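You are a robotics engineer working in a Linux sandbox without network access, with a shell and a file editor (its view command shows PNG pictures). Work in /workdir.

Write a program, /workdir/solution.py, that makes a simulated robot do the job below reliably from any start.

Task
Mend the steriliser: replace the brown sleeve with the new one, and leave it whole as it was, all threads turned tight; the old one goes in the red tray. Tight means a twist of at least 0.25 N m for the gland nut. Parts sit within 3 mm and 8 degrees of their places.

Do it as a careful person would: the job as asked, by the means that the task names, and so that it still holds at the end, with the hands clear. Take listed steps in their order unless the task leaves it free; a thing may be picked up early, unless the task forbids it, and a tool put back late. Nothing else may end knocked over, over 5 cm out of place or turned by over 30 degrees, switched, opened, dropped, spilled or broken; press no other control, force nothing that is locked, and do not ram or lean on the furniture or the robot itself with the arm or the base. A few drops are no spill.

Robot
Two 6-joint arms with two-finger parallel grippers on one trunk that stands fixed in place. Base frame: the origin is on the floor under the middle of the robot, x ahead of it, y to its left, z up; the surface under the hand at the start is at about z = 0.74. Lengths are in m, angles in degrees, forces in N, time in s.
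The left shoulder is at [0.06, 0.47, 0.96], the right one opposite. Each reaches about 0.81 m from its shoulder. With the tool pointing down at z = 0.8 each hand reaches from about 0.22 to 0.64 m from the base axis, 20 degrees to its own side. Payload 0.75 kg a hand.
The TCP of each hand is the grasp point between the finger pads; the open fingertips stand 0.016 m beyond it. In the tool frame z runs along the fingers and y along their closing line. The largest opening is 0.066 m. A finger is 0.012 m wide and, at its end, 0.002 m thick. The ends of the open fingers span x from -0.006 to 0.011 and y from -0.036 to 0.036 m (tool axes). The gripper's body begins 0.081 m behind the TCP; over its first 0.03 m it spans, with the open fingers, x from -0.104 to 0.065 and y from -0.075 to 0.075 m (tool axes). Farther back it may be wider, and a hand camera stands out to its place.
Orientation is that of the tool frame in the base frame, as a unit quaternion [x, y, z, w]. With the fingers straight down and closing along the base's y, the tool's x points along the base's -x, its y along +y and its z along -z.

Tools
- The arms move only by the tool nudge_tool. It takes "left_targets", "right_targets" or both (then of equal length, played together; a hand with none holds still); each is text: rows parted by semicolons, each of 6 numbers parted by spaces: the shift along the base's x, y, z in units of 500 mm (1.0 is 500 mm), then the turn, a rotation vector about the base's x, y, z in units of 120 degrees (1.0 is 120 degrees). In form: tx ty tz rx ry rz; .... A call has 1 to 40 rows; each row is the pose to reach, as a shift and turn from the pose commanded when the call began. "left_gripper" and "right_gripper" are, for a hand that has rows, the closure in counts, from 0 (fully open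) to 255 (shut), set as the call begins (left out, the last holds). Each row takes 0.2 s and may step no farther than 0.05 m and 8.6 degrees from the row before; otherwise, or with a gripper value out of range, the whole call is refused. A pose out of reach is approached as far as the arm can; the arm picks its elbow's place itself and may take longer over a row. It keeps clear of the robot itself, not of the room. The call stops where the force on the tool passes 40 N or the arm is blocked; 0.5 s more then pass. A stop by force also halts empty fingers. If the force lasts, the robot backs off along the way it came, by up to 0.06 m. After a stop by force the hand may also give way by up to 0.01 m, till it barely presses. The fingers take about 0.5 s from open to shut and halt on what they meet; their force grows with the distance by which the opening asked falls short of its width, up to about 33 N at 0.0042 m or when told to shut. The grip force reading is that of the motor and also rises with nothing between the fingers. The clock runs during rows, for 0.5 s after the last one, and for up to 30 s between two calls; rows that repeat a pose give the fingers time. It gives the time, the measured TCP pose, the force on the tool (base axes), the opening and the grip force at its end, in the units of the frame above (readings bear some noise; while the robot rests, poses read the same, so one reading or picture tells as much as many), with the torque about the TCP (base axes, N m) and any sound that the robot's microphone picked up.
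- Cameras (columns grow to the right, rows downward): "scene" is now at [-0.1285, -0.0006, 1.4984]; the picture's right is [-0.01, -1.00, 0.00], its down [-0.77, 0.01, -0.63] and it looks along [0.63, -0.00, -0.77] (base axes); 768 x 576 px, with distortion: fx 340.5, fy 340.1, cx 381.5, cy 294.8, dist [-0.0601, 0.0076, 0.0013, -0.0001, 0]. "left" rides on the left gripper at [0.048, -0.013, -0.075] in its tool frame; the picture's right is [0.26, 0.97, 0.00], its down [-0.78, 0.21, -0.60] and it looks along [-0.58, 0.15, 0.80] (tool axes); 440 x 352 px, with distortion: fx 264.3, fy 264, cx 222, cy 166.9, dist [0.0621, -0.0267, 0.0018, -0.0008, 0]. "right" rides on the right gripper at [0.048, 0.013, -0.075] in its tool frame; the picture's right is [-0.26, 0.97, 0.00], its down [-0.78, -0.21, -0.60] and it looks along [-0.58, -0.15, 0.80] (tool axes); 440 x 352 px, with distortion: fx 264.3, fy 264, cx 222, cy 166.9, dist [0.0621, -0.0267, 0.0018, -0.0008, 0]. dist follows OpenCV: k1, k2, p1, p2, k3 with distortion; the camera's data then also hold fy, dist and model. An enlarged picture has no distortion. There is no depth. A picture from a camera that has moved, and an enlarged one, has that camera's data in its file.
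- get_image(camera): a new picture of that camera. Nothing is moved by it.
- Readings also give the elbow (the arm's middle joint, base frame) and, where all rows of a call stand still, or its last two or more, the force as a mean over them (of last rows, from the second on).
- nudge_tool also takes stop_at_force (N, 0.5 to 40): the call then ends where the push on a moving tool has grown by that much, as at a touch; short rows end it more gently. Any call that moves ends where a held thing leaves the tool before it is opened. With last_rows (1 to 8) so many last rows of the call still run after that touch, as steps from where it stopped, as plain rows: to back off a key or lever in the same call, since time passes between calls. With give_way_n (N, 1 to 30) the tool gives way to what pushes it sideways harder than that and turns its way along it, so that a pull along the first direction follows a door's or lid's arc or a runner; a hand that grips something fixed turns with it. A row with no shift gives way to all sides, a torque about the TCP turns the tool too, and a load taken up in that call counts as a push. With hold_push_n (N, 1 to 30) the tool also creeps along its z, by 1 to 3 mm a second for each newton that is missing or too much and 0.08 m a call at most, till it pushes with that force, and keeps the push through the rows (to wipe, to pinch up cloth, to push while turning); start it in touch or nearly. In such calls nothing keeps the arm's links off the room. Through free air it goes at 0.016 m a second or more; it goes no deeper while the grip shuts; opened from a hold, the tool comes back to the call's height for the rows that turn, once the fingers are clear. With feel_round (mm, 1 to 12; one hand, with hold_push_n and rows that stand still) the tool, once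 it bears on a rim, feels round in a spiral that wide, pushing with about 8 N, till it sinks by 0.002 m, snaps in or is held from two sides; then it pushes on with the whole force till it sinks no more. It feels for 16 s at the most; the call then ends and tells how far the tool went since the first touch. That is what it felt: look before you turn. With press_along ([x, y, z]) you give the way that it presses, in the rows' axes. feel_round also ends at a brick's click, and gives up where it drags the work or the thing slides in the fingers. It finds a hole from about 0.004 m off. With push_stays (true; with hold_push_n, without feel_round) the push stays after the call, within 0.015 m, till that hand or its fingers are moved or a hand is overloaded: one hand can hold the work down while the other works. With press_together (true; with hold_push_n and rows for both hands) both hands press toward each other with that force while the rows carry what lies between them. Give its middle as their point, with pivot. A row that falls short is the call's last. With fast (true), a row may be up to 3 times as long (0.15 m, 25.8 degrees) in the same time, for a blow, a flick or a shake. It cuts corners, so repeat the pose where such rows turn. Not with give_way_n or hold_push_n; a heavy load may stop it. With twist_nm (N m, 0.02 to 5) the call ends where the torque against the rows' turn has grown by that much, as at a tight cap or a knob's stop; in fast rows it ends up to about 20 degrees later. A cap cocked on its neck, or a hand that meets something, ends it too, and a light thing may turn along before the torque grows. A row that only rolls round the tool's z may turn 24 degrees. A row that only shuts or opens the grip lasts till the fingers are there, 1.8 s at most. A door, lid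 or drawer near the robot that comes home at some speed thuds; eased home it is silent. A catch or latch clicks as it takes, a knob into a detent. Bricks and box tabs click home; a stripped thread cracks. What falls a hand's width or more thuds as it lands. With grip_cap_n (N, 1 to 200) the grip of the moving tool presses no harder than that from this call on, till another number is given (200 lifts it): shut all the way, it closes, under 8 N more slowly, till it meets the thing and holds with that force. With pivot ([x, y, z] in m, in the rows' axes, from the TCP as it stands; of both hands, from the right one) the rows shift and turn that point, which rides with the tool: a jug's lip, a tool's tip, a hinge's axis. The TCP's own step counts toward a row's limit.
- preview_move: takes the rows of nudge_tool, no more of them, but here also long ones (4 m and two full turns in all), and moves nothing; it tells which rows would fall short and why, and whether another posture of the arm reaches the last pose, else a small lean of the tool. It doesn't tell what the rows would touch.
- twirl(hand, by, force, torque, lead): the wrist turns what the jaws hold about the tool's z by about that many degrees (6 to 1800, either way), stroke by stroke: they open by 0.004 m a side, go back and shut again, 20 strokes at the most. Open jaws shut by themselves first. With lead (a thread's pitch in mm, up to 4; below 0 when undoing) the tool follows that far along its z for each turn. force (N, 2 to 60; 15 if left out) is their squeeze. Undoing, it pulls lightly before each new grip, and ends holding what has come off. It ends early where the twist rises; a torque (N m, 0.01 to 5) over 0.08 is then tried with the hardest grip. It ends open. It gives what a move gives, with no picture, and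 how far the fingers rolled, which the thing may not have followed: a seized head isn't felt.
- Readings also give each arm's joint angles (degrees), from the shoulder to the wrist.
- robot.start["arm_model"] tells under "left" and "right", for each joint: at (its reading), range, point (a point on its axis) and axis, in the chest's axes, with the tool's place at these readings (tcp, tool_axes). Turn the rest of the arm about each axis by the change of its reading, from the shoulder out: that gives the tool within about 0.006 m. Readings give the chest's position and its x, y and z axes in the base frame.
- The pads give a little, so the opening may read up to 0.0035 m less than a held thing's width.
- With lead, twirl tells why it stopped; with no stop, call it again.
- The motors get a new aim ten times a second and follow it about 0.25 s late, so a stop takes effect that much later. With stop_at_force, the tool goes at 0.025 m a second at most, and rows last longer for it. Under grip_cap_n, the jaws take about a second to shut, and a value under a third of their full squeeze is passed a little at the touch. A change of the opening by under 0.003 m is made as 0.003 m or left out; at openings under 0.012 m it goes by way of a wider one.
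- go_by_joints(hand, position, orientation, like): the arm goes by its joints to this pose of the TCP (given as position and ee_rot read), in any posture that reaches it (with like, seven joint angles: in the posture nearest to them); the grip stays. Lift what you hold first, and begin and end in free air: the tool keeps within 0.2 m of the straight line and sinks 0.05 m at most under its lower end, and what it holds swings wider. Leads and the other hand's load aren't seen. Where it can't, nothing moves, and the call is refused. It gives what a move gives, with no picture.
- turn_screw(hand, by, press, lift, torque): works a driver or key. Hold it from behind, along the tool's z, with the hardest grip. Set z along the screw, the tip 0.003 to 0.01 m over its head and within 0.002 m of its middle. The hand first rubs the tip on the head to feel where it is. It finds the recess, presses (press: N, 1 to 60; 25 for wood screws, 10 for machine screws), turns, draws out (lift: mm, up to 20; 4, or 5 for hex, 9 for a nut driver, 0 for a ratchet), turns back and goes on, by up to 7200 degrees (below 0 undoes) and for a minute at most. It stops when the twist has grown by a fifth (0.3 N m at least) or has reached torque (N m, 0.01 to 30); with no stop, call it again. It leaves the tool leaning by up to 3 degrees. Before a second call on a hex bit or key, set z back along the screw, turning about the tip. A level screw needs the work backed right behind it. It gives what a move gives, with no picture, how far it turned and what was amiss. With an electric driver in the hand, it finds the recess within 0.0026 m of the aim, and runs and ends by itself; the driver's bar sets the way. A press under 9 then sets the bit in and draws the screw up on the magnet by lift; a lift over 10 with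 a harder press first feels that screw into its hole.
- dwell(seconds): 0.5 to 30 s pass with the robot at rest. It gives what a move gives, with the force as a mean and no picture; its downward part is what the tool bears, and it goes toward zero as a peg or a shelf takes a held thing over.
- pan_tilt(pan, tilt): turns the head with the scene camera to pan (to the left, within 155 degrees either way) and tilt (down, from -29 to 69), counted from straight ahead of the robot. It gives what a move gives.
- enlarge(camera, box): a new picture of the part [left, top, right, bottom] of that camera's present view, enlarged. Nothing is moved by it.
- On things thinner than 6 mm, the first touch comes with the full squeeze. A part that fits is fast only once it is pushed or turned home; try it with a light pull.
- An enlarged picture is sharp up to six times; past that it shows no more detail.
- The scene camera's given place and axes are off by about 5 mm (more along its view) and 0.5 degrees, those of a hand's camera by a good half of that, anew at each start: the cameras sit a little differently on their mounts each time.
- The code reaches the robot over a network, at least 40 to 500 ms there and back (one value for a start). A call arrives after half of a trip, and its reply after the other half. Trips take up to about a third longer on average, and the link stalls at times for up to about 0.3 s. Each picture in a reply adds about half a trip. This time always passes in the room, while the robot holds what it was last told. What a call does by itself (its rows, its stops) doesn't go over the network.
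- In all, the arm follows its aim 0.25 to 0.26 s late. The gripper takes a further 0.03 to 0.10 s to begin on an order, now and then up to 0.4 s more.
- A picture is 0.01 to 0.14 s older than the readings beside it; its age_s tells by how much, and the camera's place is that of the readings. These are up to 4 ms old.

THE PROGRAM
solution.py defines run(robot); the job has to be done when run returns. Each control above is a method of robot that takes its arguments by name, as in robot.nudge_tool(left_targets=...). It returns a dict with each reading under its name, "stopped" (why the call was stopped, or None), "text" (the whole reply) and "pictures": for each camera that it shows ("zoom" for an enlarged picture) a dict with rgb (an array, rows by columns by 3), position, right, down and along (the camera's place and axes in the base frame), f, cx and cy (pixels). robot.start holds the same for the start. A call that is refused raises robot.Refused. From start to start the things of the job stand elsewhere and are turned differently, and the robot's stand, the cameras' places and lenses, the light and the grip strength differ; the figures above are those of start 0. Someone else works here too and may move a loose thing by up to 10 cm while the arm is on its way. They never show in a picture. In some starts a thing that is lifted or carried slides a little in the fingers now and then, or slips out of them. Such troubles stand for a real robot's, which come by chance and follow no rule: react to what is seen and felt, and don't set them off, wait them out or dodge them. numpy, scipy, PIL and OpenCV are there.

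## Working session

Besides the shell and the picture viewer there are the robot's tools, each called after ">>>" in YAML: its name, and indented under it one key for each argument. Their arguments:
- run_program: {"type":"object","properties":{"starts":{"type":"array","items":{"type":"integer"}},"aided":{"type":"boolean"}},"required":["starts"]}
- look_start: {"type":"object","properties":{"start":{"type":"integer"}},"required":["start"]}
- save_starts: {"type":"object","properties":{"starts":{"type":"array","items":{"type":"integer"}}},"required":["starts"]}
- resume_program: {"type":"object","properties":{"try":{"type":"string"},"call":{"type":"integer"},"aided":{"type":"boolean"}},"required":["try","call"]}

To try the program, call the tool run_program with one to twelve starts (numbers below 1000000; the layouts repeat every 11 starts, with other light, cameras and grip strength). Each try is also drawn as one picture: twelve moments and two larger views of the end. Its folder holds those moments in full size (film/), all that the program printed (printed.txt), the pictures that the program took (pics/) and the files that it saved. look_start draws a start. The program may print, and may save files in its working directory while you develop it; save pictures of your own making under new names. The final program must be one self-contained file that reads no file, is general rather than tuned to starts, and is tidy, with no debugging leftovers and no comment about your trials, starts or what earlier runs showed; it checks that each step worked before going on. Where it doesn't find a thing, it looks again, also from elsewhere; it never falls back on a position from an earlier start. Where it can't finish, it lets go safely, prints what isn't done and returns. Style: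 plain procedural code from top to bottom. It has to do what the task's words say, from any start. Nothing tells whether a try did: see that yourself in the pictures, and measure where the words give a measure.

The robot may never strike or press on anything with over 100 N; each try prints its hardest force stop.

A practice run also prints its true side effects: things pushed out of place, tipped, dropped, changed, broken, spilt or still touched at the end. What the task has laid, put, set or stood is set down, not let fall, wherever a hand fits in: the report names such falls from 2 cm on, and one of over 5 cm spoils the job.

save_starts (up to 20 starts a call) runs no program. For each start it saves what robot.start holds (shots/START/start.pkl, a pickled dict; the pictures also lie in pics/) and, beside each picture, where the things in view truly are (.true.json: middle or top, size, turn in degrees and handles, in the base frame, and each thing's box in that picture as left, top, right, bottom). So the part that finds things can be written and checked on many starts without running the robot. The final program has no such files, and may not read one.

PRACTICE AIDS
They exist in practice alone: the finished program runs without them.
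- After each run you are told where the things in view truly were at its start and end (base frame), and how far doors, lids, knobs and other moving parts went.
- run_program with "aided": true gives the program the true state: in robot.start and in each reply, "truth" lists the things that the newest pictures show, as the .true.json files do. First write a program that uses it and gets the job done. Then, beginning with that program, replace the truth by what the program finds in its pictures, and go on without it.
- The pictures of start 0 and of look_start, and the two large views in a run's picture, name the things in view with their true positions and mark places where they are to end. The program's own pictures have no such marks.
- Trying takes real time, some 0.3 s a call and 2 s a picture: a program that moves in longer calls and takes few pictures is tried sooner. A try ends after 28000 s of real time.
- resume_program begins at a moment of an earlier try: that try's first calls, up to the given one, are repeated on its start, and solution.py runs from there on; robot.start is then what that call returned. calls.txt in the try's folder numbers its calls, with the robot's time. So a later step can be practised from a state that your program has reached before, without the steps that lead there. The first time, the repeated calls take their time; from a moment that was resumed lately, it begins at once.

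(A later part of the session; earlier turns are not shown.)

>>> run_program:
  starts: [66,67,68,69,70,71,72,73,74,75,76]

```text
start 66: the program ran to its end; ended at 844 s after 497 calls; force stops 0; side effects: none; picture: runs/038_start66/film.png
truly, at the start (base frame, m): new sleeve middle [0.421, 0.11, 0.823], turned -56.0 degrees; gland nut middle [0.436, -0.04, 0.9], turned -90.0 degrees; lamp cover middle [0.436, -0.04, 0.921], turned -90.0 degrees; scrap top [0.406, -0.235, 0.754], turned -90.0 degrees; lamp chamber middle [0.436, -0.04, 0.822], turned -90.0 degrees; red tray middle [0.406, -0.235, 0.765], turned -90.0 degrees; beige work board middle [0.391, -0.04, 0.775], turned -90.0 degrees; blue water sample middle [0.396, -0.395, 0.754], turned -178.0 degrees; steriliser leaflet middle [0.696, -0.099, 0.873], turned -86.0 degrees
truly, at the end (base frame, m): new sleeve middle [0.447, -0.033, 0.842], turned -122.0 degrees; gland nut middle [0.447, -0.033, 0.9], turned 20.0 degrees; lamp cover middle [0.447, -0.033, 0.921], turned -45.0 degrees; brown sleeve middle [0.41, -0.232, 0.768], turned 98.0 degrees; scrap top [0.406, -0.235, 0.754], turned -90.0 degrees; brown sample box left front ear middle [0.309, -0.482, 0.741], turned to -0.0 degrees (shut 90.0, open 0.0); blue water sample middle [0.396, -0.395, 0.754], turned -178.0 degrees; brown sample box left side middle [0.399, -0.482, 0.741], turned to 0.0 degrees (shut 90.0, open 0.0); brown sample box inner wall middle [0.262, -0.585, 0.741], turned to 0.0 degrees (shut 90.0, open 0.0); brown sample box wall top middle [0.286, -0.585, 0.741], turned to -0.0 degrees (shut 90.0, open 0.0); brown sample box front wall middle [0.311, -0.585, 0.741], turned to -0.0 degrees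 (shut 90.0, open 0.0); brown sample box middle [0.399, -0.585, 0.741], turned -90.0 degrees; red tray middle [0.406, -0.235, 0.765], turned -90.0 degrees; brown sample box left back ear middle [0.487, -0.482, 0.741], turned to 0.0 degrees (shut 90.0, open 0.0); brown sample box right front ear middle [0.309, -0.688, 0.741], turned to -0.0 degrees (shut 90.0, open 0.0)
truly, parts that move: brown sample box left front ear turns from 90 (shut) to 0 (open) degrees: -0 at the start, -0 to -0 on the way, -0 at the end; brown sample box left side turns from 90 (shut) to 0 (open) degrees: 0 at the start, 0 to 0 on the way, 0 at the end; brown sample box inner wall turns from 90 (shut) to 0 (open) degrees: 0 at the start, 0 to 0 on the way, 0 at the end; brown sample box wall top turns from 90 (shut) to 0 (open) degrees: -0 at the start, -0 to -0 on the way, -0 at the end; brown sample box front wall turns from 90 (shut) to 0 (open) degrees: -0 at the start, -0 to -0 on the way, -0 at the end; brown sample box left back ear turns from 90 (shut) to 0 (open) degrees: 0 at the start, 0 to 0 on the way, 0 at the end; brown sample box right front ear turns from 90 (shut) to 0 (open) degrees: -0 at the start, -0 to -0 on the way, -0 at the end; brown sample box back wall turns from 90 (shut) to 0 (open) degrees: -0 at the start, -0 to -0 on the way, -0 at the end
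Trying again: the nut is not where it was
The steriliser is mended.

start 67: the program ran to its end; ended at 833 s after 469 calls; force stops 0; side effects: none; picture: runs/038_start67/film.png
truly, at the start (base frame, m): new sleeve middle [0.548, 0.157, 0.794], turned 67.0 degrees; gland nut middle [0.386, 0.11, 0.9], turned -90.0 degrees; lamp cover middle [0.386, 0.11, 0.921], turned -90.0 degrees; scrap top [0.356, -0.085, 0.754], turned -90.0 degrees; red tray middle [0.356, -0.085, 0.765], turned -90.0 degrees; lamp chamber middle [0.386, 0.11, 0.822], turned -90.0 degrees; beige work board middle [0.341, 0.11, 0.775], turned -90.0 degrees; blue water sample middle [0.346, -0.245, 0.754], turned -178.0 degrees; brown sample box left front ear middle [0.259, -0.332, 0.741], turned to -0.0 degrees (shut 90.0, open 0.0); brown sample box left side middle [0.349, -0.332, 0.741], turned to 0.0 degrees (shut 90.0, open 0.0)
truly, at the end (base frame, m): new sleeve middle [0.384, 0.111, 0.842], turned 103.0 degrees; gland nut middle [0.384, 0.111, 0.9], turned -43.0 degrees; lamp cover middle [0.384, 0.111, 0.921], turned -101.0 degrees; brown sleeve middle [0.357, -0.08, 0.768], turned 98.0 degrees; scrap top [0.356, -0.085, 0.754], turned -90.0 degrees; brown sample box front wall middle [0.261, -0.435, 0.741], turned to -0.0 degrees (shut 90.0, open 0.0); brown sample box wall top middle [0.236, -0.435, 0.741], turned to -0.0 degrees (shut 90.0, open 0.0); brown sample box inner wall middle [0.212, -0.435, 0.741], turned to 0.0 degrees (shut 90.0, open 0.0); brown sample box middle [0.349, -0.435, 0.741], turned -90.0 degrees; brown sample box right front ear middle [0.259, -0.538, 0.741], turned to -0.0 degrees (shut 90.0, open 0.0); brown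 sample box left front ear middle [0.259, -0.332, 0.741], turned to -0.0 degrees (shut 90.0, open 0.0); brown sample box right side middle [0.349, -0.538, 0.741], turned to 0.0 degrees (shut 90.0, open 0.0); brown sample box left side middle [0.349, -0.332, 0.741], turned to 0.0 degrees (shut 90.0, open 0.0); red water sample middle [0.286, -0.635, 0.754], turned 174.0 degrees; brown sample box back wall middle [0.438, -0.435, 0.741], turned to -0.0 degrees (shut 90.0, open 0.0); blue water sample middle [0.346, -0.245, 0.754], turned -178.0 degrees
truly, parts that move: brown sample box left front ear turns from 90 (shut) to 0 (open) degrees: -0 at the start, -0 to -0 on the way, -0 at the end; brown sample box left side turns from 90 (shut) to 0 (open) degrees: 0 at the start, 0 to 0 on the way, 0 at the end; brown sample box front wall turns from 90 (shut) to 0 (open) degrees: -0 at the start, -0 to -0 on the way, -0 at the end; brown sample box wall top turns from 90 (shut) to 0 (open) degrees: -0 at the start, -0 to -0 on the way, -0 at the end; brown sample box inner wall turns from 90 (shut) to 0 (open) degrees: 0 at the start, 0 to 0 on the way, 0 at the end; brown sample box right front ear turns from 90 (shut) to 0 (open) degrees: -0 at the start, -0 to -0 on the way, -0 at the end; brown sample box right side turns from 90 (shut) to 0 (open) degrees: 0 at the start, 0 to 0 on the way, 0 at the end; brown sample box back wall turns from 90 (shut) to 0 (open) degrees: -0 at the start, -0 to -0 on the way, -0 at the end
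The steriliser is mended.

start 68: the program ran to its end; ended at 827 s after 445 calls; force stops 0; side effects: none; picture: runs/038_start68/film.png
truly, at the start (base frame, m): new sleeve middle [0.538, 0.267, 0.823], turned 131.0 degrees; gland nut middle [0.436, 0.16, 0.9], turned -90.0 degrees; lamp cover middle [0.436, 0.16, 0.921], turned -90.0 degrees; scrap top [0.406, -0.035, 0.754], turned -90.0 degrees; red tray middle [0.406, -0.035, 0.765], turned -90.0 degrees; blue water sample middle [0.396, -0.195, 0.754], turned -178.0 degrees; lamp chamber middle [0.436, 0.16, 0.822], turned -90.0 degrees; beige work board middle [0.391, 0.16, 0.775], turned -90.0 degrees; brown sample box left front ear middle [0.309, -0.282, 0.741], turned to -0.0 degrees (shut 90.0, open 0.0); brown sample box left side middle [0.399, -0.282, 0.741], turned to 0.0 degrees (shut 90.0, open 0.0); brown sample box left back ear middle [0.487, -0.282, 0.741], turned to 0.0 degrees (shut 90.0, open 0.0)
truly, at the end (base frame, m): new sleeve middle [0.438, 0.157, 0.842], turned 120.0 degrees; gland nut middle [0.437, 0.157, 0.9], turned 43.0 degrees; lamp cover middle [0.437, 0.157, 0.921], turned -85.0 degrees; brown sleeve middle [0.407, -0.039, 0.768], turned -97.0 degrees; scrap top [0.406, -0.035, 0.754], turned -90.0 degrees; brown sample box right front ear middle [0.309, -0.488, 0.741], turned to -0.0 degrees (shut 90.0, open 0.0); brown sample box inner wall middle [0.262, -0.385, 0.741], turned to 0.0 degrees (shut 90.0, open 0.0); brown sample box wall top middle [0.286, -0.385, 0.741], turned to -0.0 degrees (shut 90.0, open 0.0); brown sample box front wall middle [0.311, -0.385, 0.741], turned to -0.0 degrees (shut 90.0, open 0.0); red water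 sample middle [0.336, -0.585, 0.754], turned 174.0 degrees; brown sample box right side middle [0.399, -0.488, 0.741], turned to 0.0 degrees (shut 90.0, open 0.0); brown sample box middle [0.399, -0.385, 0.741], turned -90.0 degrees; brown sample box left front ear middle [0.309, -0.282, 0.741], turned to -0.0 degrees (shut 90.0, open 0.0); brown sample box left side middle [0.399, -0.282, 0.741], turned to 0.0 degrees (shut 90.0, open 0.0); brown sample box right back ear middle [0.487, -0.488, 0.741], turned to 0.0 degrees (shut 90.0, open 0.0); green water sample middle [0.466, -0.585, 0.754], turned -175.0 degrees
truly, parts that move: brown sample box left front ear turns from 90 (shut) to 0 (open) degrees: -0 at the start, -0 to -0 on the way, -0 at the end; brown sample box left side turns from 90 (shut) to 0 (open) degrees: 0 at the start, 0 to 0 on the way, 0 at the end; brown sample box left back ear turns from 90 (shut) to 0 (open) degrees: 0 at the start, 0 to 0 on the way, 0 at the end; brown sample box inner wall turns from 90 (shut) to 0 (open) degrees: 0 at the start, 0 to 0 on the way, 0 at the end; brown sample box right front ear turns from 90 (shut) to 0 (open) degrees: -0 at the start, -0 to -0 on the way, -0 at the end; brown sample box wall top turns from 90 (shut) to 0 (open) degrees: -0 at the start, -0 to -0 on the way, -0 at the end; brown sample box front wall turns from 90 (shut) to 0 (open) degrees: -0 at the start, -0 to -0 on the way, -0 at the end; brown sample box right side turns from 90 (shut) to 0 (open) degrees: 0 at the start, 0 to 0 on the way, 0 at the end
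The steriliser is mended.

start 69: the program ran to its end; ended at 967 s after 480 calls; force stops 0; side effects: none; picture: runs/038_start69/film.png
truly, at the start (base frame, m): new sleeve middle [0.406, 0.173, 0.823], turned 124.0 degrees; gland nut middle [0.436, 0.06, 0.9], turned -90.0 degrees; lamp cover middle [0.436, 0.06, 0.921], turned -90.0 degrees; scrap top [0.406, -0.135, 0.754], turned -90.0 degrees; lamp chamber middle [0.436, 0.06, 0.822], turned -90.0 degrees; red tray middle [0.406, -0.135, 0.765], turned -90.0 degrees; beige work board middle [0.391, 0.06, 0.775], turned -90.0 degrees; blue water sample middle [0.396, -0.295, 0.754], turned -178.0 degrees; brown sample box left front ear middle [0.309, -0.382, 0.741], turned to -0.0 degrees (shut 90.0, open 0.0)
truly, at the end (base frame, m): new sleeve middle [0.436, 0.059, 0.842], turned 83.0 degrees; gland nut middle [0.435, 0.059, 0.9], turned -173.0 degrees; lamp cover middle [0.435, 0.059, 0.921], turned 174.0 degrees; brown sleeve middle [0.411, -0.129, 0.768], turned 82.0 degrees; scrap top [0.406, -0.135, 0.754], turned -90.0 degrees; brown sample box inner wall middle [0.262, -0.485, 0.741], turned to 0.0 degrees (shut 90.0, open 0.0); brown sample box wall top middle [0.286, -0.485, 0.741], turned to -0.0 degrees (shut 90.0, open 0.0); brown sample box front wall middle [0.311, -0.485, 0.741], turned to -0.0 degrees (shut 90.0, open 0.0); brown sample box left front ear middle [0.309, -0.382, 0.741], turned to -0.0 degrees (shut 90.0, open 0.0); brown sample box middle [0.399, -0.485, 0.741], turned -90.0 degrees; brown sample box right front ear middle [0.309, -0.588, 0.741], turned to -0.0 degrees (shut 90.0, open 0.0); brown sample box left side middle [0.399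, -0.382, 0.741], turned to 0.0 degrees (shut 90.0, open 0.0); blue water sample middle [0.396, -0.295, 0.754], turned -178.0 degrees; brown sample box right side middle [0.399, -0.588, 0.741], turned to 0.0 degrees (shut 90.0, open 0.0); brown sample box back wall middle [0.488, -0.485, 0.741], turned to -0.0 degrees (shut 90.0, open 0.0); brown sample box left back ear middle [0.487, -0.382, 0.741], turned to 0.0 degrees (shut 90.0, open 0.0)
truly, parts that move: brown sample box left front ear turns from 90 (shut) to 0 (open) degrees: -0 at the start, -0 to -0 on the way, -0 at the end; brown sample box inner wall turns from 90 (shut) to 0 (open) degrees: 0 at the start, 0 to 0 on the way, 0 at the end; brown sample box wall top turns from 90 (shut) to 0 (open) degrees: -0 at the start, -0 to -0 on the way, -0 at the end; brown sample box front wall turns from 90 (shut) to 0 (open) degrees: -0 at the start, -0 to -0 on the way, -0 at the end; brown sample box left side turns from 90 (shut) to 0 (open) degrees: 0 at the start, 0 to 0 on the way, 0 at the end; brown sample box right front ear turns from 90 (shut) to 0 (open) degrees: -0 at the start, -0 to -0 on the way, -0 at the end; brown sample box right side turns from 90 (shut) to 0 (open) degrees: 0 at the start, 0 to 0 on the way, 0 at the end; brown sample box back wall turns from 90 (shut) to 0 (open) degrees: -0 at the start, -0 to -0 on the way, -0 at the end
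Trying again: the cover is not where it was
The steriliser is mended.

start 70: the program ran to its end; ended at 820 s after 463 calls; force stops 0; side effects: none; picture: runs/038_start70/film.png
truly, at the start (base frame, m): new sleeve middle [0.412, 0.214, 0.823], turned -66.0 degrees; gland nut middle [0.436, 0.06, 0.9], turned -90.0 degrees; lamp cover middle [0.436, 0.06, 0.921], turned -90.0 degrees; scrap top [0.406, -0.135, 0.754], turned -90.0 degrees; red tray middle [0.406, -0.135, 0.765], turned -90.0 degrees; lamp chamber middle [0.436, 0.06, 0.822], turned -90.0 degrees; beige work board middle [0.391, 0.06, 0.775], turned -90.0 degrees; blue water sample middle [0.397, -0.295, 0.754], turned -178.0 degrees; brown sample box left front ear middle [0.309, -0.382, 0.741], turned to -0.0 degrees (shut 90.0, open 0.0); steriliser leaflet middle [0.666, 0.134, 0.873], turned -92.0 degrees; brown sample box left side middle [0.399, -0.382, 0.741], turned to 0.0 degrees (shut 90.0, open 0.0)
truly, at the end (base frame, m): new sleeve middle [0.434, 0.063, 0.842], turned -112.0 degrees; gland nut middle [0.435, 0.063, 0.9], turned -112.0 degrees; lamp cover middle [0.435, 0.063, 0.921], turned -97.0 degrees; brown sleeve middle [0.408, -0.127, 0.768], turned 88.0 degrees; scrap top [0.406, -0.135, 0.754], turned -90.0 degrees; brown sample box inner wall middle [0.262, -0.485, 0.741], turned to 0.0 degrees (shut 90.0, open 0.0); brown sample box wall top middle [0.286, -0.485, 0.741], turned to -0.0 degrees (shut 90.0, open 0.0); brown sample box front wall middle [0.311, -0.485, 0.741], turned to -0.0 degrees (shut 90.0, open 0.0); brown sample box left front ear middle [0.309, -0.382, 0.741], turned to -0.0 degrees (shut 90.0, open 0.0);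 brown sample box middle [0.399, -0.485, 0.741], turned -90.0 degrees; brown sample box right front ear middle [0.309, -0.588, 0.741], turned to -0.0 degrees (shut 90.0, open 0.0); brown sample box left side middle [0.399, -0.382, 0.741], turned to 0.0 degrees (shut 90.0, open 0.0); blue water sample middle [0.397, -0.295, 0.754], turned -178.0 degrees; brown sample box right side middle [0.4, -0.588, 0.741], turned to 0.0 degrees (shut 90.0, open 0.0); brown sample box back wall middle [0.488, -0.485, 0.741], turned to -0.0 degrees (shut 90.0, open 0.0); red water sample middle [0.337, -0.685, 0.754], turned 174.0 degrees
truly, parts that move: brown sample box left front ear turns from 90 (shut) to 0 (open) degrees: -0 at the start, -0 to -0 on the way, -0 at the end; brown sample box left side turns from 90 (shut) to 0 (open) degrees: 0 at the start, 0 to 0 on the way, 0 at the end; brown sample box inner wall turns from 90 (shut) to 0 (open) degrees: 0 at the start, 0 to 0 on the way, 0 at the end; brown sample box wall top turns from 90 (shut) to 0 (open) degrees: -0 at the start, -0 to -0 on the way, -0 at the end; brown sample box front wall turns from 90 (shut) to 0 (open) degrees: -0 at the start, -0 to -0 on the way, -0 at the end; brown sample box right front ear turns from 90 (shut) to 0 (open) degrees: -0 at the start, -0 to -0 on the way, -0 at the end; brown sample box right side turns from 90 (shut) to 0 (open) degrees: 0 at the start, 0 to 0 on the way, 0 at the end; brown sample box back wall turns from 90 (shut) to 0 (open) degrees: -0 at the start, -0 to -0 on the way, -0 at the end
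The steriliser is mended.

start 71: the program ran to its end; ended at 956 s after 505 calls; force stops 1, the hardest at 40 N; side effects: none; picture: runs/038_start71/film.png
truly, at the start (base frame, m): new sleeve middle [0.385, 0.185, 0.823], turned 47.0 degrees; gland nut middle [0.386, 0.01, 0.9], turned -90.0 degrees; lamp cover middle [0.386, 0.01, 0.921], turned -90.0 degrees; scrap top [0.356, -0.185, 0.754], turned -90.0 degrees; lamp chamber middle [0.386, 0.01, 0.822], turned -90.0 degrees; beige work board middle [0.341, 0.01, 0.775], turned -90.0 degrees; red tray middle [0.356, -0.185, 0.765], turned -90.0 degrees; blue water sample middle [0.346, -0.345, 0.754], turned -178.0 degrees; steriliser leaflet middle [0.641, 0.011, 0.873], turned -82.0 degrees
truly, at the end (base frame, m): new sleeve middle [0.387, 0.008, 0.842], turned 68.0 degrees; gland nut middle [0.387, 0.009, 0.9], turned -35.0 degrees; lamp cover middle [0.387, 0.009, 0.921], turned -99.0 degrees; brown sleeve middle [0.356, -0.182, 0.768], turned 98.0 degrees; scrap top [0.356, -0.185, 0.754], turned -90.0 degrees; brown sample box left front ear middle [0.259, -0.432, 0.741], turned to -0.0 degrees (shut 90.0, open 0.0); brown sample box left side middle [0.349, -0.432, 0.741], turned to 0.0 degrees (shut 90.0, open 0.0); brown sample box front wall middle [0.261, -0.535, 0.741], turned to -0.0 degrees (shut 90.0, open 0.0); blue water sample middle [0.346, -0.345, 0.754], turned -178.0 degrees; brown sample box wall top middle [0.236, -0.535, 0.741], turned to -0.0 degrees (shut 90.0, open 0.0); brown sample box inner wall middle [0.212, -0.535, 0.741], turned to 0.0 degrees (shut 90.0, open 0.0); brown sample box middle [0.349, -0.535, 0.741], turned -90.0 degrees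; brown sample box left back ear middle [0.437, -0.432, 0.741], turned to 0.0 degrees (shut 90.0, open 0.0); brown sample box right front ear middle [0.259, -0.638, 0.741], turned to -0.0 degrees (shut 90.0, open 0.0); brown sample box back wall middle [0.438, -0.535, 0.741], turned to -0.0 degrees (shut 90.0, open 0.0); brown sample box right side middle [0.349, -0.638, 0.741], turned to 0.0 degrees (shut 90.0, open 0.0)
truly, parts that move: brown sample box left front ear turns from 90 (shut) to 0 (open) degrees: -0 at the start, -0 to -0 on the way, -0 at the end; brown sample box left side turns from 90 (shut) to 0 (open) degrees: 0 at the start, 0 to 0 on the way, 0 at the end; brown sample box front wall turns from 90 (shut) to 0 (open) degrees: -0 at the start, -0 to -0 on the way, -0 at the end; brown sample box wall top turns from 90 (shut) to 0 (open) degrees: -0 at the start, -0 to -0 on the way, -0 at the end; brown sample box inner wall turns from 90 (shut) to 0 (open) degrees: 0 at the start, 0 to 0 on the way, 0 at the end; brown sample box left back ear turns from 90 (shut) to 0 (open) degrees: 0 at the start, 0 to 0 on the way, 0 at the end; brown sample box back wall turns from 90 (shut) to 0 (open) degrees: -0 at the start, -0 to -0 on the way, -0 at the end; brown sample box right front ear turns from 90 (shut) to 0 (open) degrees: -0 at the start, -0 to -0 on the way, -0 at the end
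The steriliser is mended.

start 72: the program ran to its end; ended at 819 s after 463 calls; force stops 0; side effects: none; picture: runs/038_start72/film.png
truly, at the start (base frame, m): new sleeve middle [0.528, 0.211, 0.823], turned -168.0 degrees; gland nut middle [0.486, 0.11, 0.9], turned -90.0 degrees; lamp cover middle [0.486, 0.11, 0.921], turned -90.0 degrees; scrap top [0.456, -0.085, 0.754], turned -90.0 degrees; red tray middle [0.456, -0.085, 0.765], turned -90.0 degrees; lamp chamber middle [0.486, 0.11, 0.822], turned -90.0 degrees; beige work board middle [0.441, 0.11, 0.775], turned -90.0 degrees; blue water sample middle [0.447, -0.245, 0.754], turned -178.0 degrees; brown sample box left front ear middle [0.359, -0.332, 0.741], turned to -0.0 degrees (shut 90.0, open 0.0)
truly, at the end (base frame, m): new sleeve middle [0.488, 0.108, 0.842], turned 170.0 degrees; gland nut middle [0.487, 0.109, 0.9], turned -48.0 degrees; lamp cover middle [0.487, 0.109, 0.921], turned -92.0 degrees; brown sleeve middle [0.457, -0.089, 0.768], turned -47.0 degrees; scrap top [0.456, -0.085, 0.754], turned -90.0 degrees; brown sample box inner wall middle [0.312, -0.435, 0.741], turned to 0.0 degrees (shut 90.0, open 0.0); brown sample box wall top middle [0.336, -0.435, 0.741], turned to -0.0 degrees (shut 90.0, open 0.0); brown sample box front wall middle [0.361, -0.435, 0.741], turned to -0.0 degrees (shut 90.0, open 0.0); brown sample box left front ear middle [0.359, -0.332, 0.741], turned to -0.0 degrees (shut 90.0, open 0.0); brown sample box right front ear middle [0.359, -0.538, 0.741], turned to -0.0 degrees (shut 90.0, open 0.0); brown sample box middle [0.449, -0.435, 0.741], turned -90.0 degrees; brown sample box left side middle [0.449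, -0.332, 0.741], turned to 0.0 degrees (shut 90.0, open 0.0); brown sample box right side middle [0.45, -0.538, 0.741], turned to 0.0 degrees (shut 90.0, open 0.0); red water sample middle [0.387, -0.635, 0.754], turned 174.0 degrees; blue water sample middle [0.447, -0.245, 0.754], turned -178.0 degrees
truly, parts that move: brown sample box left front ear turns from 90 (shut) to 0 (open) degrees: -0 at the start, -0 to -0 on the way, -0 at the end; brown sample box left side turns from 90 (shut) to 0 (open) degrees: 0 at the start, 0 to 0 on the way, 0 at the end; brown sample box inner wall turns from 90 (shut) to 0 (open) degrees: 0 at the start, 0 to 0 on the way, 0 at the end; brown sample box wall top turns from 90 (shut) to 0 (open) degrees: -0 at the start, -0 to -0 on the way, -0 at the end; brown sample box front wall turns from 90 (shut) to 0 (open) degrees: -0 at the start, -0 to -0 on the way, -0 at the end; brown sample box right front ear turns from 90 (shut) to 0 (open) degrees: -0 at the start, -0 to -0 on the way, -0 at the end; brown sample box right side turns from 90 (shut) to 0 (open) degrees: 0 at the start, 0 to 0 on the way, 0 at the end; brown sample box back wall turns from 90 (shut) to 0 (open) degrees: -0 at the start, -0 to -0 on the way, -0 at the end
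The steriliser is mended.

start 73: the program ran to its end; ended at 951 s after 487 calls; force stops 0; side effects: none; picture: runs/038_start73/film.png
truly, at the start (base frame, m): new sleeve middle [0.536, 0.099, 0.823], turned -94.0 degrees; gland nut middle [0.436, 0.11, 0.9], turned -90.0 degrees; lamp cover middle [0.436, 0.11, 0.921], turned -90.0 degrees; scrap top [0.406, -0.085, 0.754], turned -90.0 degrees; lamp chamber middle [0.436, 0.11, 0.822], turned -90.0 degrees; red tray middle [0.406, -0.085, 0.765], turned -90.0 degrees; beige work board middle [0.391, 0.11, 0.775], turned -90.0 degrees; blue water sample middle [0.396, -0.245, 0.754], turned -178.0 degrees; steriliser leaflet middle [0.684, 0.183, 0.873], turned -89.0 degrees; brown sample box left front ear middle [0.309, -0.332, 0.741], turned to -0.0 degrees (shut 90.0, open 0.0); brown sample box left side middle [0.399, -0.332, 0.741], turned to 0.0 degrees (shut 90.0, open 0.0)
truly, at the end (base frame, m): new sleeve middle [0.439, 0.11, 0.842], turned -104.0 degrees; gland nut middle [0.439, 0.11, 0.9], turned 47.0 degrees; lamp cover middle [0.439, 0.11, 0.921], turned -75.0 degrees; brown sleeve middle [0.404, -0.077, 0.768], turned 87.0 degrees; scrap top [0.406, -0.085, 0.754], turned -90.0 degrees; brown sample box inner wall middle [0.262, -0.435, 0.741], turned to 0.0 degrees (shut 90.0, open 0.0); brown sample box wall top middle [0.286, -0.435, 0.741], turned to -0.0 degrees (shut 90.0, open 0.0); brown sample box front wall middle [0.311, -0.435, 0.741], turned to -0.0 degrees (shut 90.0, open 0.0); brown sample box right front ear middle [0.309, -0.538, 0.741], turned to -0.0 degrees (shut 90.0, open 0.0); brown sample box left front ear middle [0.309, -0.332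, 0.741], turned to -0.0 degrees (shut 90.0, open 0.0); brown sample box middle [0.399, -0.435, 0.741], turned -90.0 degrees; brown sample box right side middle [0.399, -0.538, 0.741], turned to 0.0 degrees (shut 90.0, open 0.0); brown sample box left side middle [0.399, -0.332, 0.741], turned to 0.0 degrees (shut 90.0, open 0.0); red water sample middle [0.336, -0.635, 0.754], turned 174.0 degrees; blue water sample middle [0.396, -0.245, 0.754], turned -178.0 degrees; brown sample box back wall middle [0.488, -0.435, 0.741], turned to -0.0 degrees (shut 90.0, open 0.0)
truly, parts that move: brown sample box left front ear turns from 90 (shut) to 0 (open) degrees: -0 at the start, -0 to -0 on the way, -0 at the end; brown sample box left side turns from 90 (shut) to 0 (open) degrees: 0 at the start, 0 to 0 on the way, 0 at the end; brown sample box inner wall turns from 90 (shut) to 0 (open) degrees: 0 at the start, 0 to 0 on the way, 0 at the end; brown sample box wall top turns from 90 (shut) to 0 (open) degrees: -0 at the start, -0 to -0 on the way, -0 at the end; brown sample box front wall turns from 90 (shut) to 0 (open) degrees: -0 at the start, -0 to -0 on the way, -0 at the end; brown sample box right front ear turns from 90 (shut) to 0 (open) degrees: -0 at the start, -0 to -0 on the way, -0 at the end; brown sample box right side turns from 90 (shut) to 0 (open) degrees: 0 at the start, 0 to 0 on the way, 0 at the end; brown sample box back wall turns from 90 (shut) to 0 (open) degrees: -0 at the start, -0 to -0 on the way, -0 at the end
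The steriliser is mended.

start 74: the program ran to its end; ended at 942 s after 523 calls; force stops 0; side effects: none; picture: runs/038_start74/film.png
truly, at the start (base frame, m): new sleeve middle [0.453, 0.202, 0.823], turned -141.0 degrees; gland nut middle [0.436, -0.04, 0.9], turned -90.0 degrees; lamp cover middle [0.436, -0.04, 0.921], turned -90.0 degrees; scrap top [0.406, -0.235, 0.754], turned -90.0 degrees; lamp chamber middle [0.436, -0.04, 0.822], turned -90.0 degrees; red tray middle [0.406, -0.235, 0.765], turned -90.0 degrees; beige work board middle [0.391, -0.04, 0.775], turned -90.0 degrees; blue water sample middle [0.396, -0.395, 0.754], turned -178.0 degrees; brown sample box left front ear middle [0.309, -0.482, 0.741], turned to -0.0 degrees (shut 90.0, open 0.0)
truly, at the end (base frame, m): new sleeve middle [0.437, -0.038, 0.842], turned -125.0 degrees; gland nut middle [0.436, -0.039, 0.9], turned -10.0 degrees; lamp cover middle [0.436, -0.039, 0.921], turned -70.0 degrees; brown sleeve middle [0.406, -0.228, 0.768], turned 94.0 degrees; scrap top [0.406, -0.235, 0.754], turned -90.0 degrees; brown sample box left front ear middle [0.309, -0.482, 0.741], turned to -0.0 degrees (shut 90.0, open 0.0); blue water sample middle [0.396, -0.395, 0.754], turned -178.0 degrees; brown sample box left side middle [0.399, -0.482, 0.741], turned to 0.0 degrees (shut 90.0, open 0.0); brown sample box inner wall middle [0.262, -0.585, 0.741], turned to 0.0 degrees (shut 90.0, open 0.0); brown sample box wall top middle [0.286, -0.585, 0.741], turned to -0.0 degrees (shut 90.0, open 0.0); brown sample box front wall middle [0.311, -0.585, 0.741], turned to -0.0 degrees (shut 90.0, open 0.0); brown sample box middle [0.399, -0.585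, 0.741], turned -90.0 degrees; brown sample box left back ear middle [0.487, -0.482, 0.741], turned to 0.0 degrees (shut 90.0, open 0.0); red tray middle [0.406, -0.235, 0.765], turned -90.0 degrees; brown sample box right front ear middle [0.309, -0.688, 0.741], turned to -0.0 degrees (shut 90.0, open 0.0)
truly, parts that move: brown sample box left front ear turns from 90 (shut) to 0 (open) degrees: -0 at the start, -0 to -0 on the way, -0 at the end; brown sample box left side turns from 90 (shut) to 0 (open) degrees: 0 at the start, 0 to 0 on the way, 0 at the end; brown sample box inner wall turns from 90 (shut) to 0 (open) degrees: 0 at the start, 0 to 0 on the way, 0 at the end; brown sample box wall top turns from 90 (shut) to 0 (open) degrees: -0 at the start, -0 to -0 on the way, -0 at the end; brown sample box front wall turns from 90 (shut) to 0 (open) degrees: -0 at the start, -0 to -0 on the way, -0 at the end; brown sample box left back ear turns from 90 (shut) to 0 (open) degrees: 0 at the start, 0 to 0 on the way, 0 at the end; brown sample box right front ear turns from 90 (shut) to 0 (open) degrees: -0 at the start, -0 to -0 on the way, -0 at the end; brown sample box back wall turns from 90 (shut) to 0 (open) degrees: -0 at the start, -0 to -0 on the way, -0 at the end
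Trying again: the cover is not where it was
The steriliser is mended.

start 75: the program ran to its end; ended at 906 s after 470 calls; force stops 0; side effects: none; picture: runs/038_start75/film.png
truly, at the start (base frame, m): new sleeve middle [0.3, -0.035, 0.823], turned -90.0 degrees; gland nut middle [0.386, 0.01, 0.9], turned -90.0 degrees; lamp cover middle [0.386, 0.01, 0.921], turned -90.0 degrees; scrap top [0.356, -0.185, 0.754], turned -90.0 degrees; red tray middle [0.356, -0.185, 0.765], turned -90.0 degrees; lamp chamber middle [0.386, 0.01, 0.822], turned -90.0 degrees; beige work board middle [0.341, 0.01, 0.775], turned -90.0 degrees; blue water sample middle [0.346, -0.345, 0.754], turned -178.0 degrees; steriliser leaflet middle [0.641, 0.082, 0.873], turned -100.0 degrees; brown sample box left side middle [0.349, -0.432, 0.741], turned to 0.0 degrees (shut 90.0, open 0.0); brown sample box left front ear middle [0.259, -0.432, 0.741], turned to -0.0 degrees (shut 90.0, open 0.0); brown sample box left back ear middle [0.437, -0.432, 0.741], turned to 0.0 degrees (shut 90.0, open 0.0)
truly, at the end (base frame, m): new sleeve middle [0.389, 0.009, 0.842], turned -95.0 degrees; gland nut middle [0.388, 0.009, 0.9], turned -37.0 degrees; lamp cover middle [0.388, 0.009, 0.921], turned 115.0 degrees; brown sleeve middle [0.356, -0.19, 0.768], turned -83.0 degrees; scrap top [0.356, -0.185, 0.754], turned -90.0 degrees; brown sample box left front ear middle [0.259, -0.432, 0.741], turned to -0.0 degrees (shut 90.0, open 0.0); blue water sample middle [0.346, -0.345, 0.754], turned -178.0 degrees; brown sample box left side middle [0.349, -0.432, 0.741], turned to 0.0 degrees (shut 90.0, open 0.0); brown sample box front wall middle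 [0.261, -0.535, 0.741], turned to -0.0 degrees (shut 90.0, open 0.0); brown sample box wall top middle [0.236, -0.535, 0.741], turned to -0.0 degrees (shut 90.0, open 0.0); brown sample box inner wall middle [0.212, -0.535, 0.741], turned to 0.0 degrees (shut 90.0, open 0.0); brown sample box middle [0.349, -0.535, 0.741], turned -90.0 degrees; brown sample box left back ear middle [0.437, -0.432, 0.741], turned to 0.0 degrees (shut 90.0, open 0.0); brown sample box back wall middle [0.438, -0.535, 0.741], turned to -0.0 degrees (shut 90.0, open 0.0); brown sample box right front ear middle [0.259, -0.638, 0.741], turned to -0.0 degrees (shut 90.0, open 0.0); brown sample box right side middle [0.349, -0.638, 0.741], turned to 0.0 degrees (shut 90.0, open 0.0)
truly, parts that move: brown sample box left side turns from 90 (shut) to 0 (open) degrees: 0 at the start, 0 to 0 on the way, 0 at the end; brown sample box left front ear turns from 90 (shut) to 0 (open) degrees: -0 at the start, -0 to -0 on the way, -0 at the end; brown sample box left back ear turns from 90 (shut) to 0 (open) degrees: 0 at the start, 0 to 0 on the way, 0 at the end; brown sample box front wall turns from 90 (shut) to 0 (open) degrees: -0 at the start, -0 to -0 on the way, -0 at the end; brown sample box wall top turns from 90 (shut) to 0 (open) degrees: -0 at the start, -0 to -0 on the way, -0 at the end; brown sample box inner wall turns from 90 (shut) to 0 (open) degrees: 0 at the start, 0 to 0 on the way, 0 at the end; brown sample box back wall turns from 90 (shut) to 0 (open) degrees: -0 at the start, -0 to -0 on the way, -0 at the end; brown sample box right front ear turns from 90 (shut) to 0 (open) degrees: -0 at the start, -0 to -0 on the way, -0 at the end
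The steriliser is mended.

start 76: the program ran to its end; ended at 959 s after 489 calls; force stops 0; side effects: none; picture: runs/038_start76/film.png
truly, at the start (base frame, m): new sleeve middle [0.339, 0.062, 0.823], turned 97.0 degrees; gland nut middle [0.436, 0.06, 0.9], turned -90.0 degrees; lamp cover middle [0.436, 0.06, 0.921], turned -90.0 degrees; scrap top [0.406, -0.135, 0.754], turned -90.0 degrees; lamp chamber middle [0.436, 0.06, 0.822], turned -90.0 degrees; beige work board middle [0.391, 0.06, 0.775], turned -90.0 degrees; red tray middle [0.406, -0.135, 0.765], turned -90.0 degrees; blue water sample middle [0.396, -0.295, 0.754], turned -178.0 degrees; brown sample box left front ear middle [0.309, -0.382, 0.741], turned to -0.0 degrees (shut 90.0, open 0.0); steriliser leaflet middle [0.693, 0.055, 0.873], turned -81.0 degrees; brown sample box left side middle [0.399, -0.382, 0.741], turned to 0.0 degrees (shut 90.0, open 0.0)
truly, at the end (base frame, m): new sleeve middle [0.436, 0.059, 0.842], turned 75.0 degrees; gland nut middle [0.436, 0.059, 0.9], turned -129.0 degrees; lamp cover middle [0.436, 0.059, 0.921], turned -69.0 degrees; brown sleeve middle [0.404, -0.134, 0.768], turned -82.0 degrees; scrap top [0.406, -0.135, 0.754], turned -90.0 degrees; brown sample box inner wall middle [0.262, -0.485, 0.741], turned to 0.0 degrees (shut 90.0, open 0.0); brown sample box wall top middle [0.286, -0.485, 0.741], turned to -0.0 degrees (shut 90.0, open 0.0); brown sample box front wall middle [0.311, -0.485, 0.741], turned to -0.0 degrees (shut 90.0, open 0.0); brown sample box left front ear middle [0.309, -0.382, 0.741], turned to -0.0 degrees (shut 90.0, open 0.0); brown sample box middle [0.399, -0.485, 0.741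], turned -90.0 degrees; brown sample box left side middle [0.399, -0.382, 0.741], turned to 0.0 degrees (shut 90.0, open 0.0); brown sample box right front ear middle [0.309, -0.588, 0.741], turned to -0.0 degrees (shut 90.0, open 0.0); blue water sample middle [0.396, -0.295, 0.754], turned -178.0 degrees; brown sample box right side middle [0.399, -0.588, 0.741], turned to 0.0 degrees (shut 90.0, open 0.0); brown sample box back wall middle [0.488, -0.485, 0.741], turned to -0.0 degrees (shut 90.0, open 0.0); brown sample box left back ear middle [0.487, -0.382, 0.741], turned to 0.0 degrees (shut 90.0, open 0.0)
truly, parts that move: brown sample box left front ear turns from 90 (shut) to 0 (open) degrees: -0 at the start, -0 to -0 on the way, -0 at the end; brown sample box left side turns from 90 (shut) to 0 (open) degrees: 0 at the start, 0 to 0 on the way, 0 at the end; brown sample box inner wall turns from 90 (shut) to 0 (open) degrees: 0 at the start, 0 to 0 on the way, 0 at the end; brown sample box wall top turns from 90 (shut) to 0 (open) degrees: -0 at the start, -0 to -0 on the way, -0 at the end; brown sample box front wall turns from 90 (shut) to 0 (open) degrees: -0 at the start, -0 to -0 on the way, -0 at the end; brown sample box right front ear turns from 90 (shut) to 0 (open) degrees: -0 at the start, -0 to -0 on the way, -0 at the end; brown sample box right side turns from 90 (shut) to 0 (open) degrees: 0 at the start, 0 to 0 on the way, 0 at the end; brown sample box back wall turns from 90 (shut) to 0 (open) degrees: -0 at the start, -0 to -0 on the way, -0 at the end
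The steriliser is mended.
```

```bash
cd /workdir; grep -h -i "stopped" runs/038_start71/out.txt | head -20; echo ---; grep "^screw" runs/038_*/out.txt | cut -c1-200 | tail -40; echo ---; grep -c . src/*.py; ls runs | tail -15
```

```text
  #337 t637 nudge_ l  p [ -1.4  -1.5 160.3] F [4.9, -8.1, 7.3] Tz 0.04 o 0.0445 27.3 stops so far: 1, the hardest at 40 N stopped in row 10 (left hand): the force on the tool passed its limit at 40 N (the readings are from after the stop); the commanded pose is now the measured one
  #405 t770 nudge_ l {'twist_nm': 0.12} p [ -2.   -1.  154.4] F [5.1, -7.9, 7.5] Tz -0.2 o 0.0445 27.6 stops so far: 1, the hardest at 40 N stopped in row 17 (left hand): the torque grew by the amount asked; the commanded pose is now the measured one
---
runs/038_start67/out.txt:screw -0.2909 [0.01, 0.22, 0.27, 0.36]
runs/038_start68/out.txt:screw 3.7541 [0.05]
runs/038_start68/out.txt:screw 1.9783 [0.02]
runs/038_start68/out.txt:screw 0.2043 [0.07]
runs/038_start68/out.txt:screw -0.5693 [-0.03, 0.2, 0.3, 0.35, 0.32, 0.31, 0.47]
runs/038_start69/out.txt:screw 3.9712 [0.04]
runs/038_start69/out.txt:screw 2.1953 [0.04]
runs/038_start69/out.txt:screw 0.4198 [0.04]
runs/038_start69/out.txt:screw -0.3849 [-0.02, 0.2, 0.37]
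runs/038_start70/out.txt:screw 3.6237 [0.05]
runs/038_start70/out.txt:screw 1.8483 [0.01]
runs/038_start70/out.txt:screw 0.0739 [0.04]
runs/038_start70/out.txt:screw -0.7329 [-0.01, 0.38]
runs/038_start71/out.txt:screw 4.0371 [0.05]
runs/038_start71/out.txt:screw 2.2633 [0.02]
runs/038_start71/out.txt:screw 0.4889 [0.03]
runs/038_start71/out.txt:screw -0.3124 [-0.02, 0.24, 0.33, 0.39]
runs/038_start72/out.txt:screw 4.2102 [0.05]
runs/038_start72/out.txt:screw 2.4363 [0.04]
runs/038_start72/out.txt:screw 0.6628 [0.04]
runs/038_start72/out.txt:screw -0.0674 [0.08, 0.31, 0.43]
runs/038_start73/out.txt:screw 3.7613 [0.07]
runs/038_start73/out.txt:screw 1.9872 [0.03]
runs/038_start73/out.txt:screw 0.2124 [0.04]
runs/038_start73/out.txt:screw -0.5894 [-0.07, 0.29, 0.36]
runs/038_start74/out.txt:screw 3.8556 [0.08]
runs/038_start74/out.txt:screw 2.0806 [0.07]
runs/038_start74/out.txt:screw 0.3071 [0.05]
runs/038_start74/out.txt:screw -1.4678 [0.07]
runs/038_start74/out.txt:screw -1.6367 [0.08, 0.4]
runs/038_start75/out.txt:screw 3.8858 [0.07]
runs/038_start75/out.txt:screw 2.1119 [0.03]
runs/038_start75/out.txt:screw 0.337 [0.1]
runs/038_start75/out.txt:screw -1.4369 [0.04]
runs/038_start75/out.txt:screw -2.1811 [0.01, 0.31, 0.35, 0.47]
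runs/038_start76/out.txt:screw 4.2241 [0.03]
runs/038_start76/out.txt:screw 2.4498 [0.05]
runs/038_start76/out.txt:screw 0.6748 [0.02]
runs/038_start76/out.txt:screw -1.0992 [0.04]
runs/038_start76/out.txt:screw -2.3452 [0.18, 0.31, 0.39]
---
src/dbg.py:53
src/p1_geom.py:155
src/p2_shapes.py:230
src/p3_vision.py:155
src/p4_motion.py:172
src/p5_survey.py:143
src/p6_find.py:250
src/p7_handle.py:314
src/p8_job.py:100
037_start59
037_start60
037_start61
037_start62
038_start66
038_start67
038_start68
038_start69
038_start70
038_start71
038_start72
038_start73
038_start74
038_start75
038_start76
```

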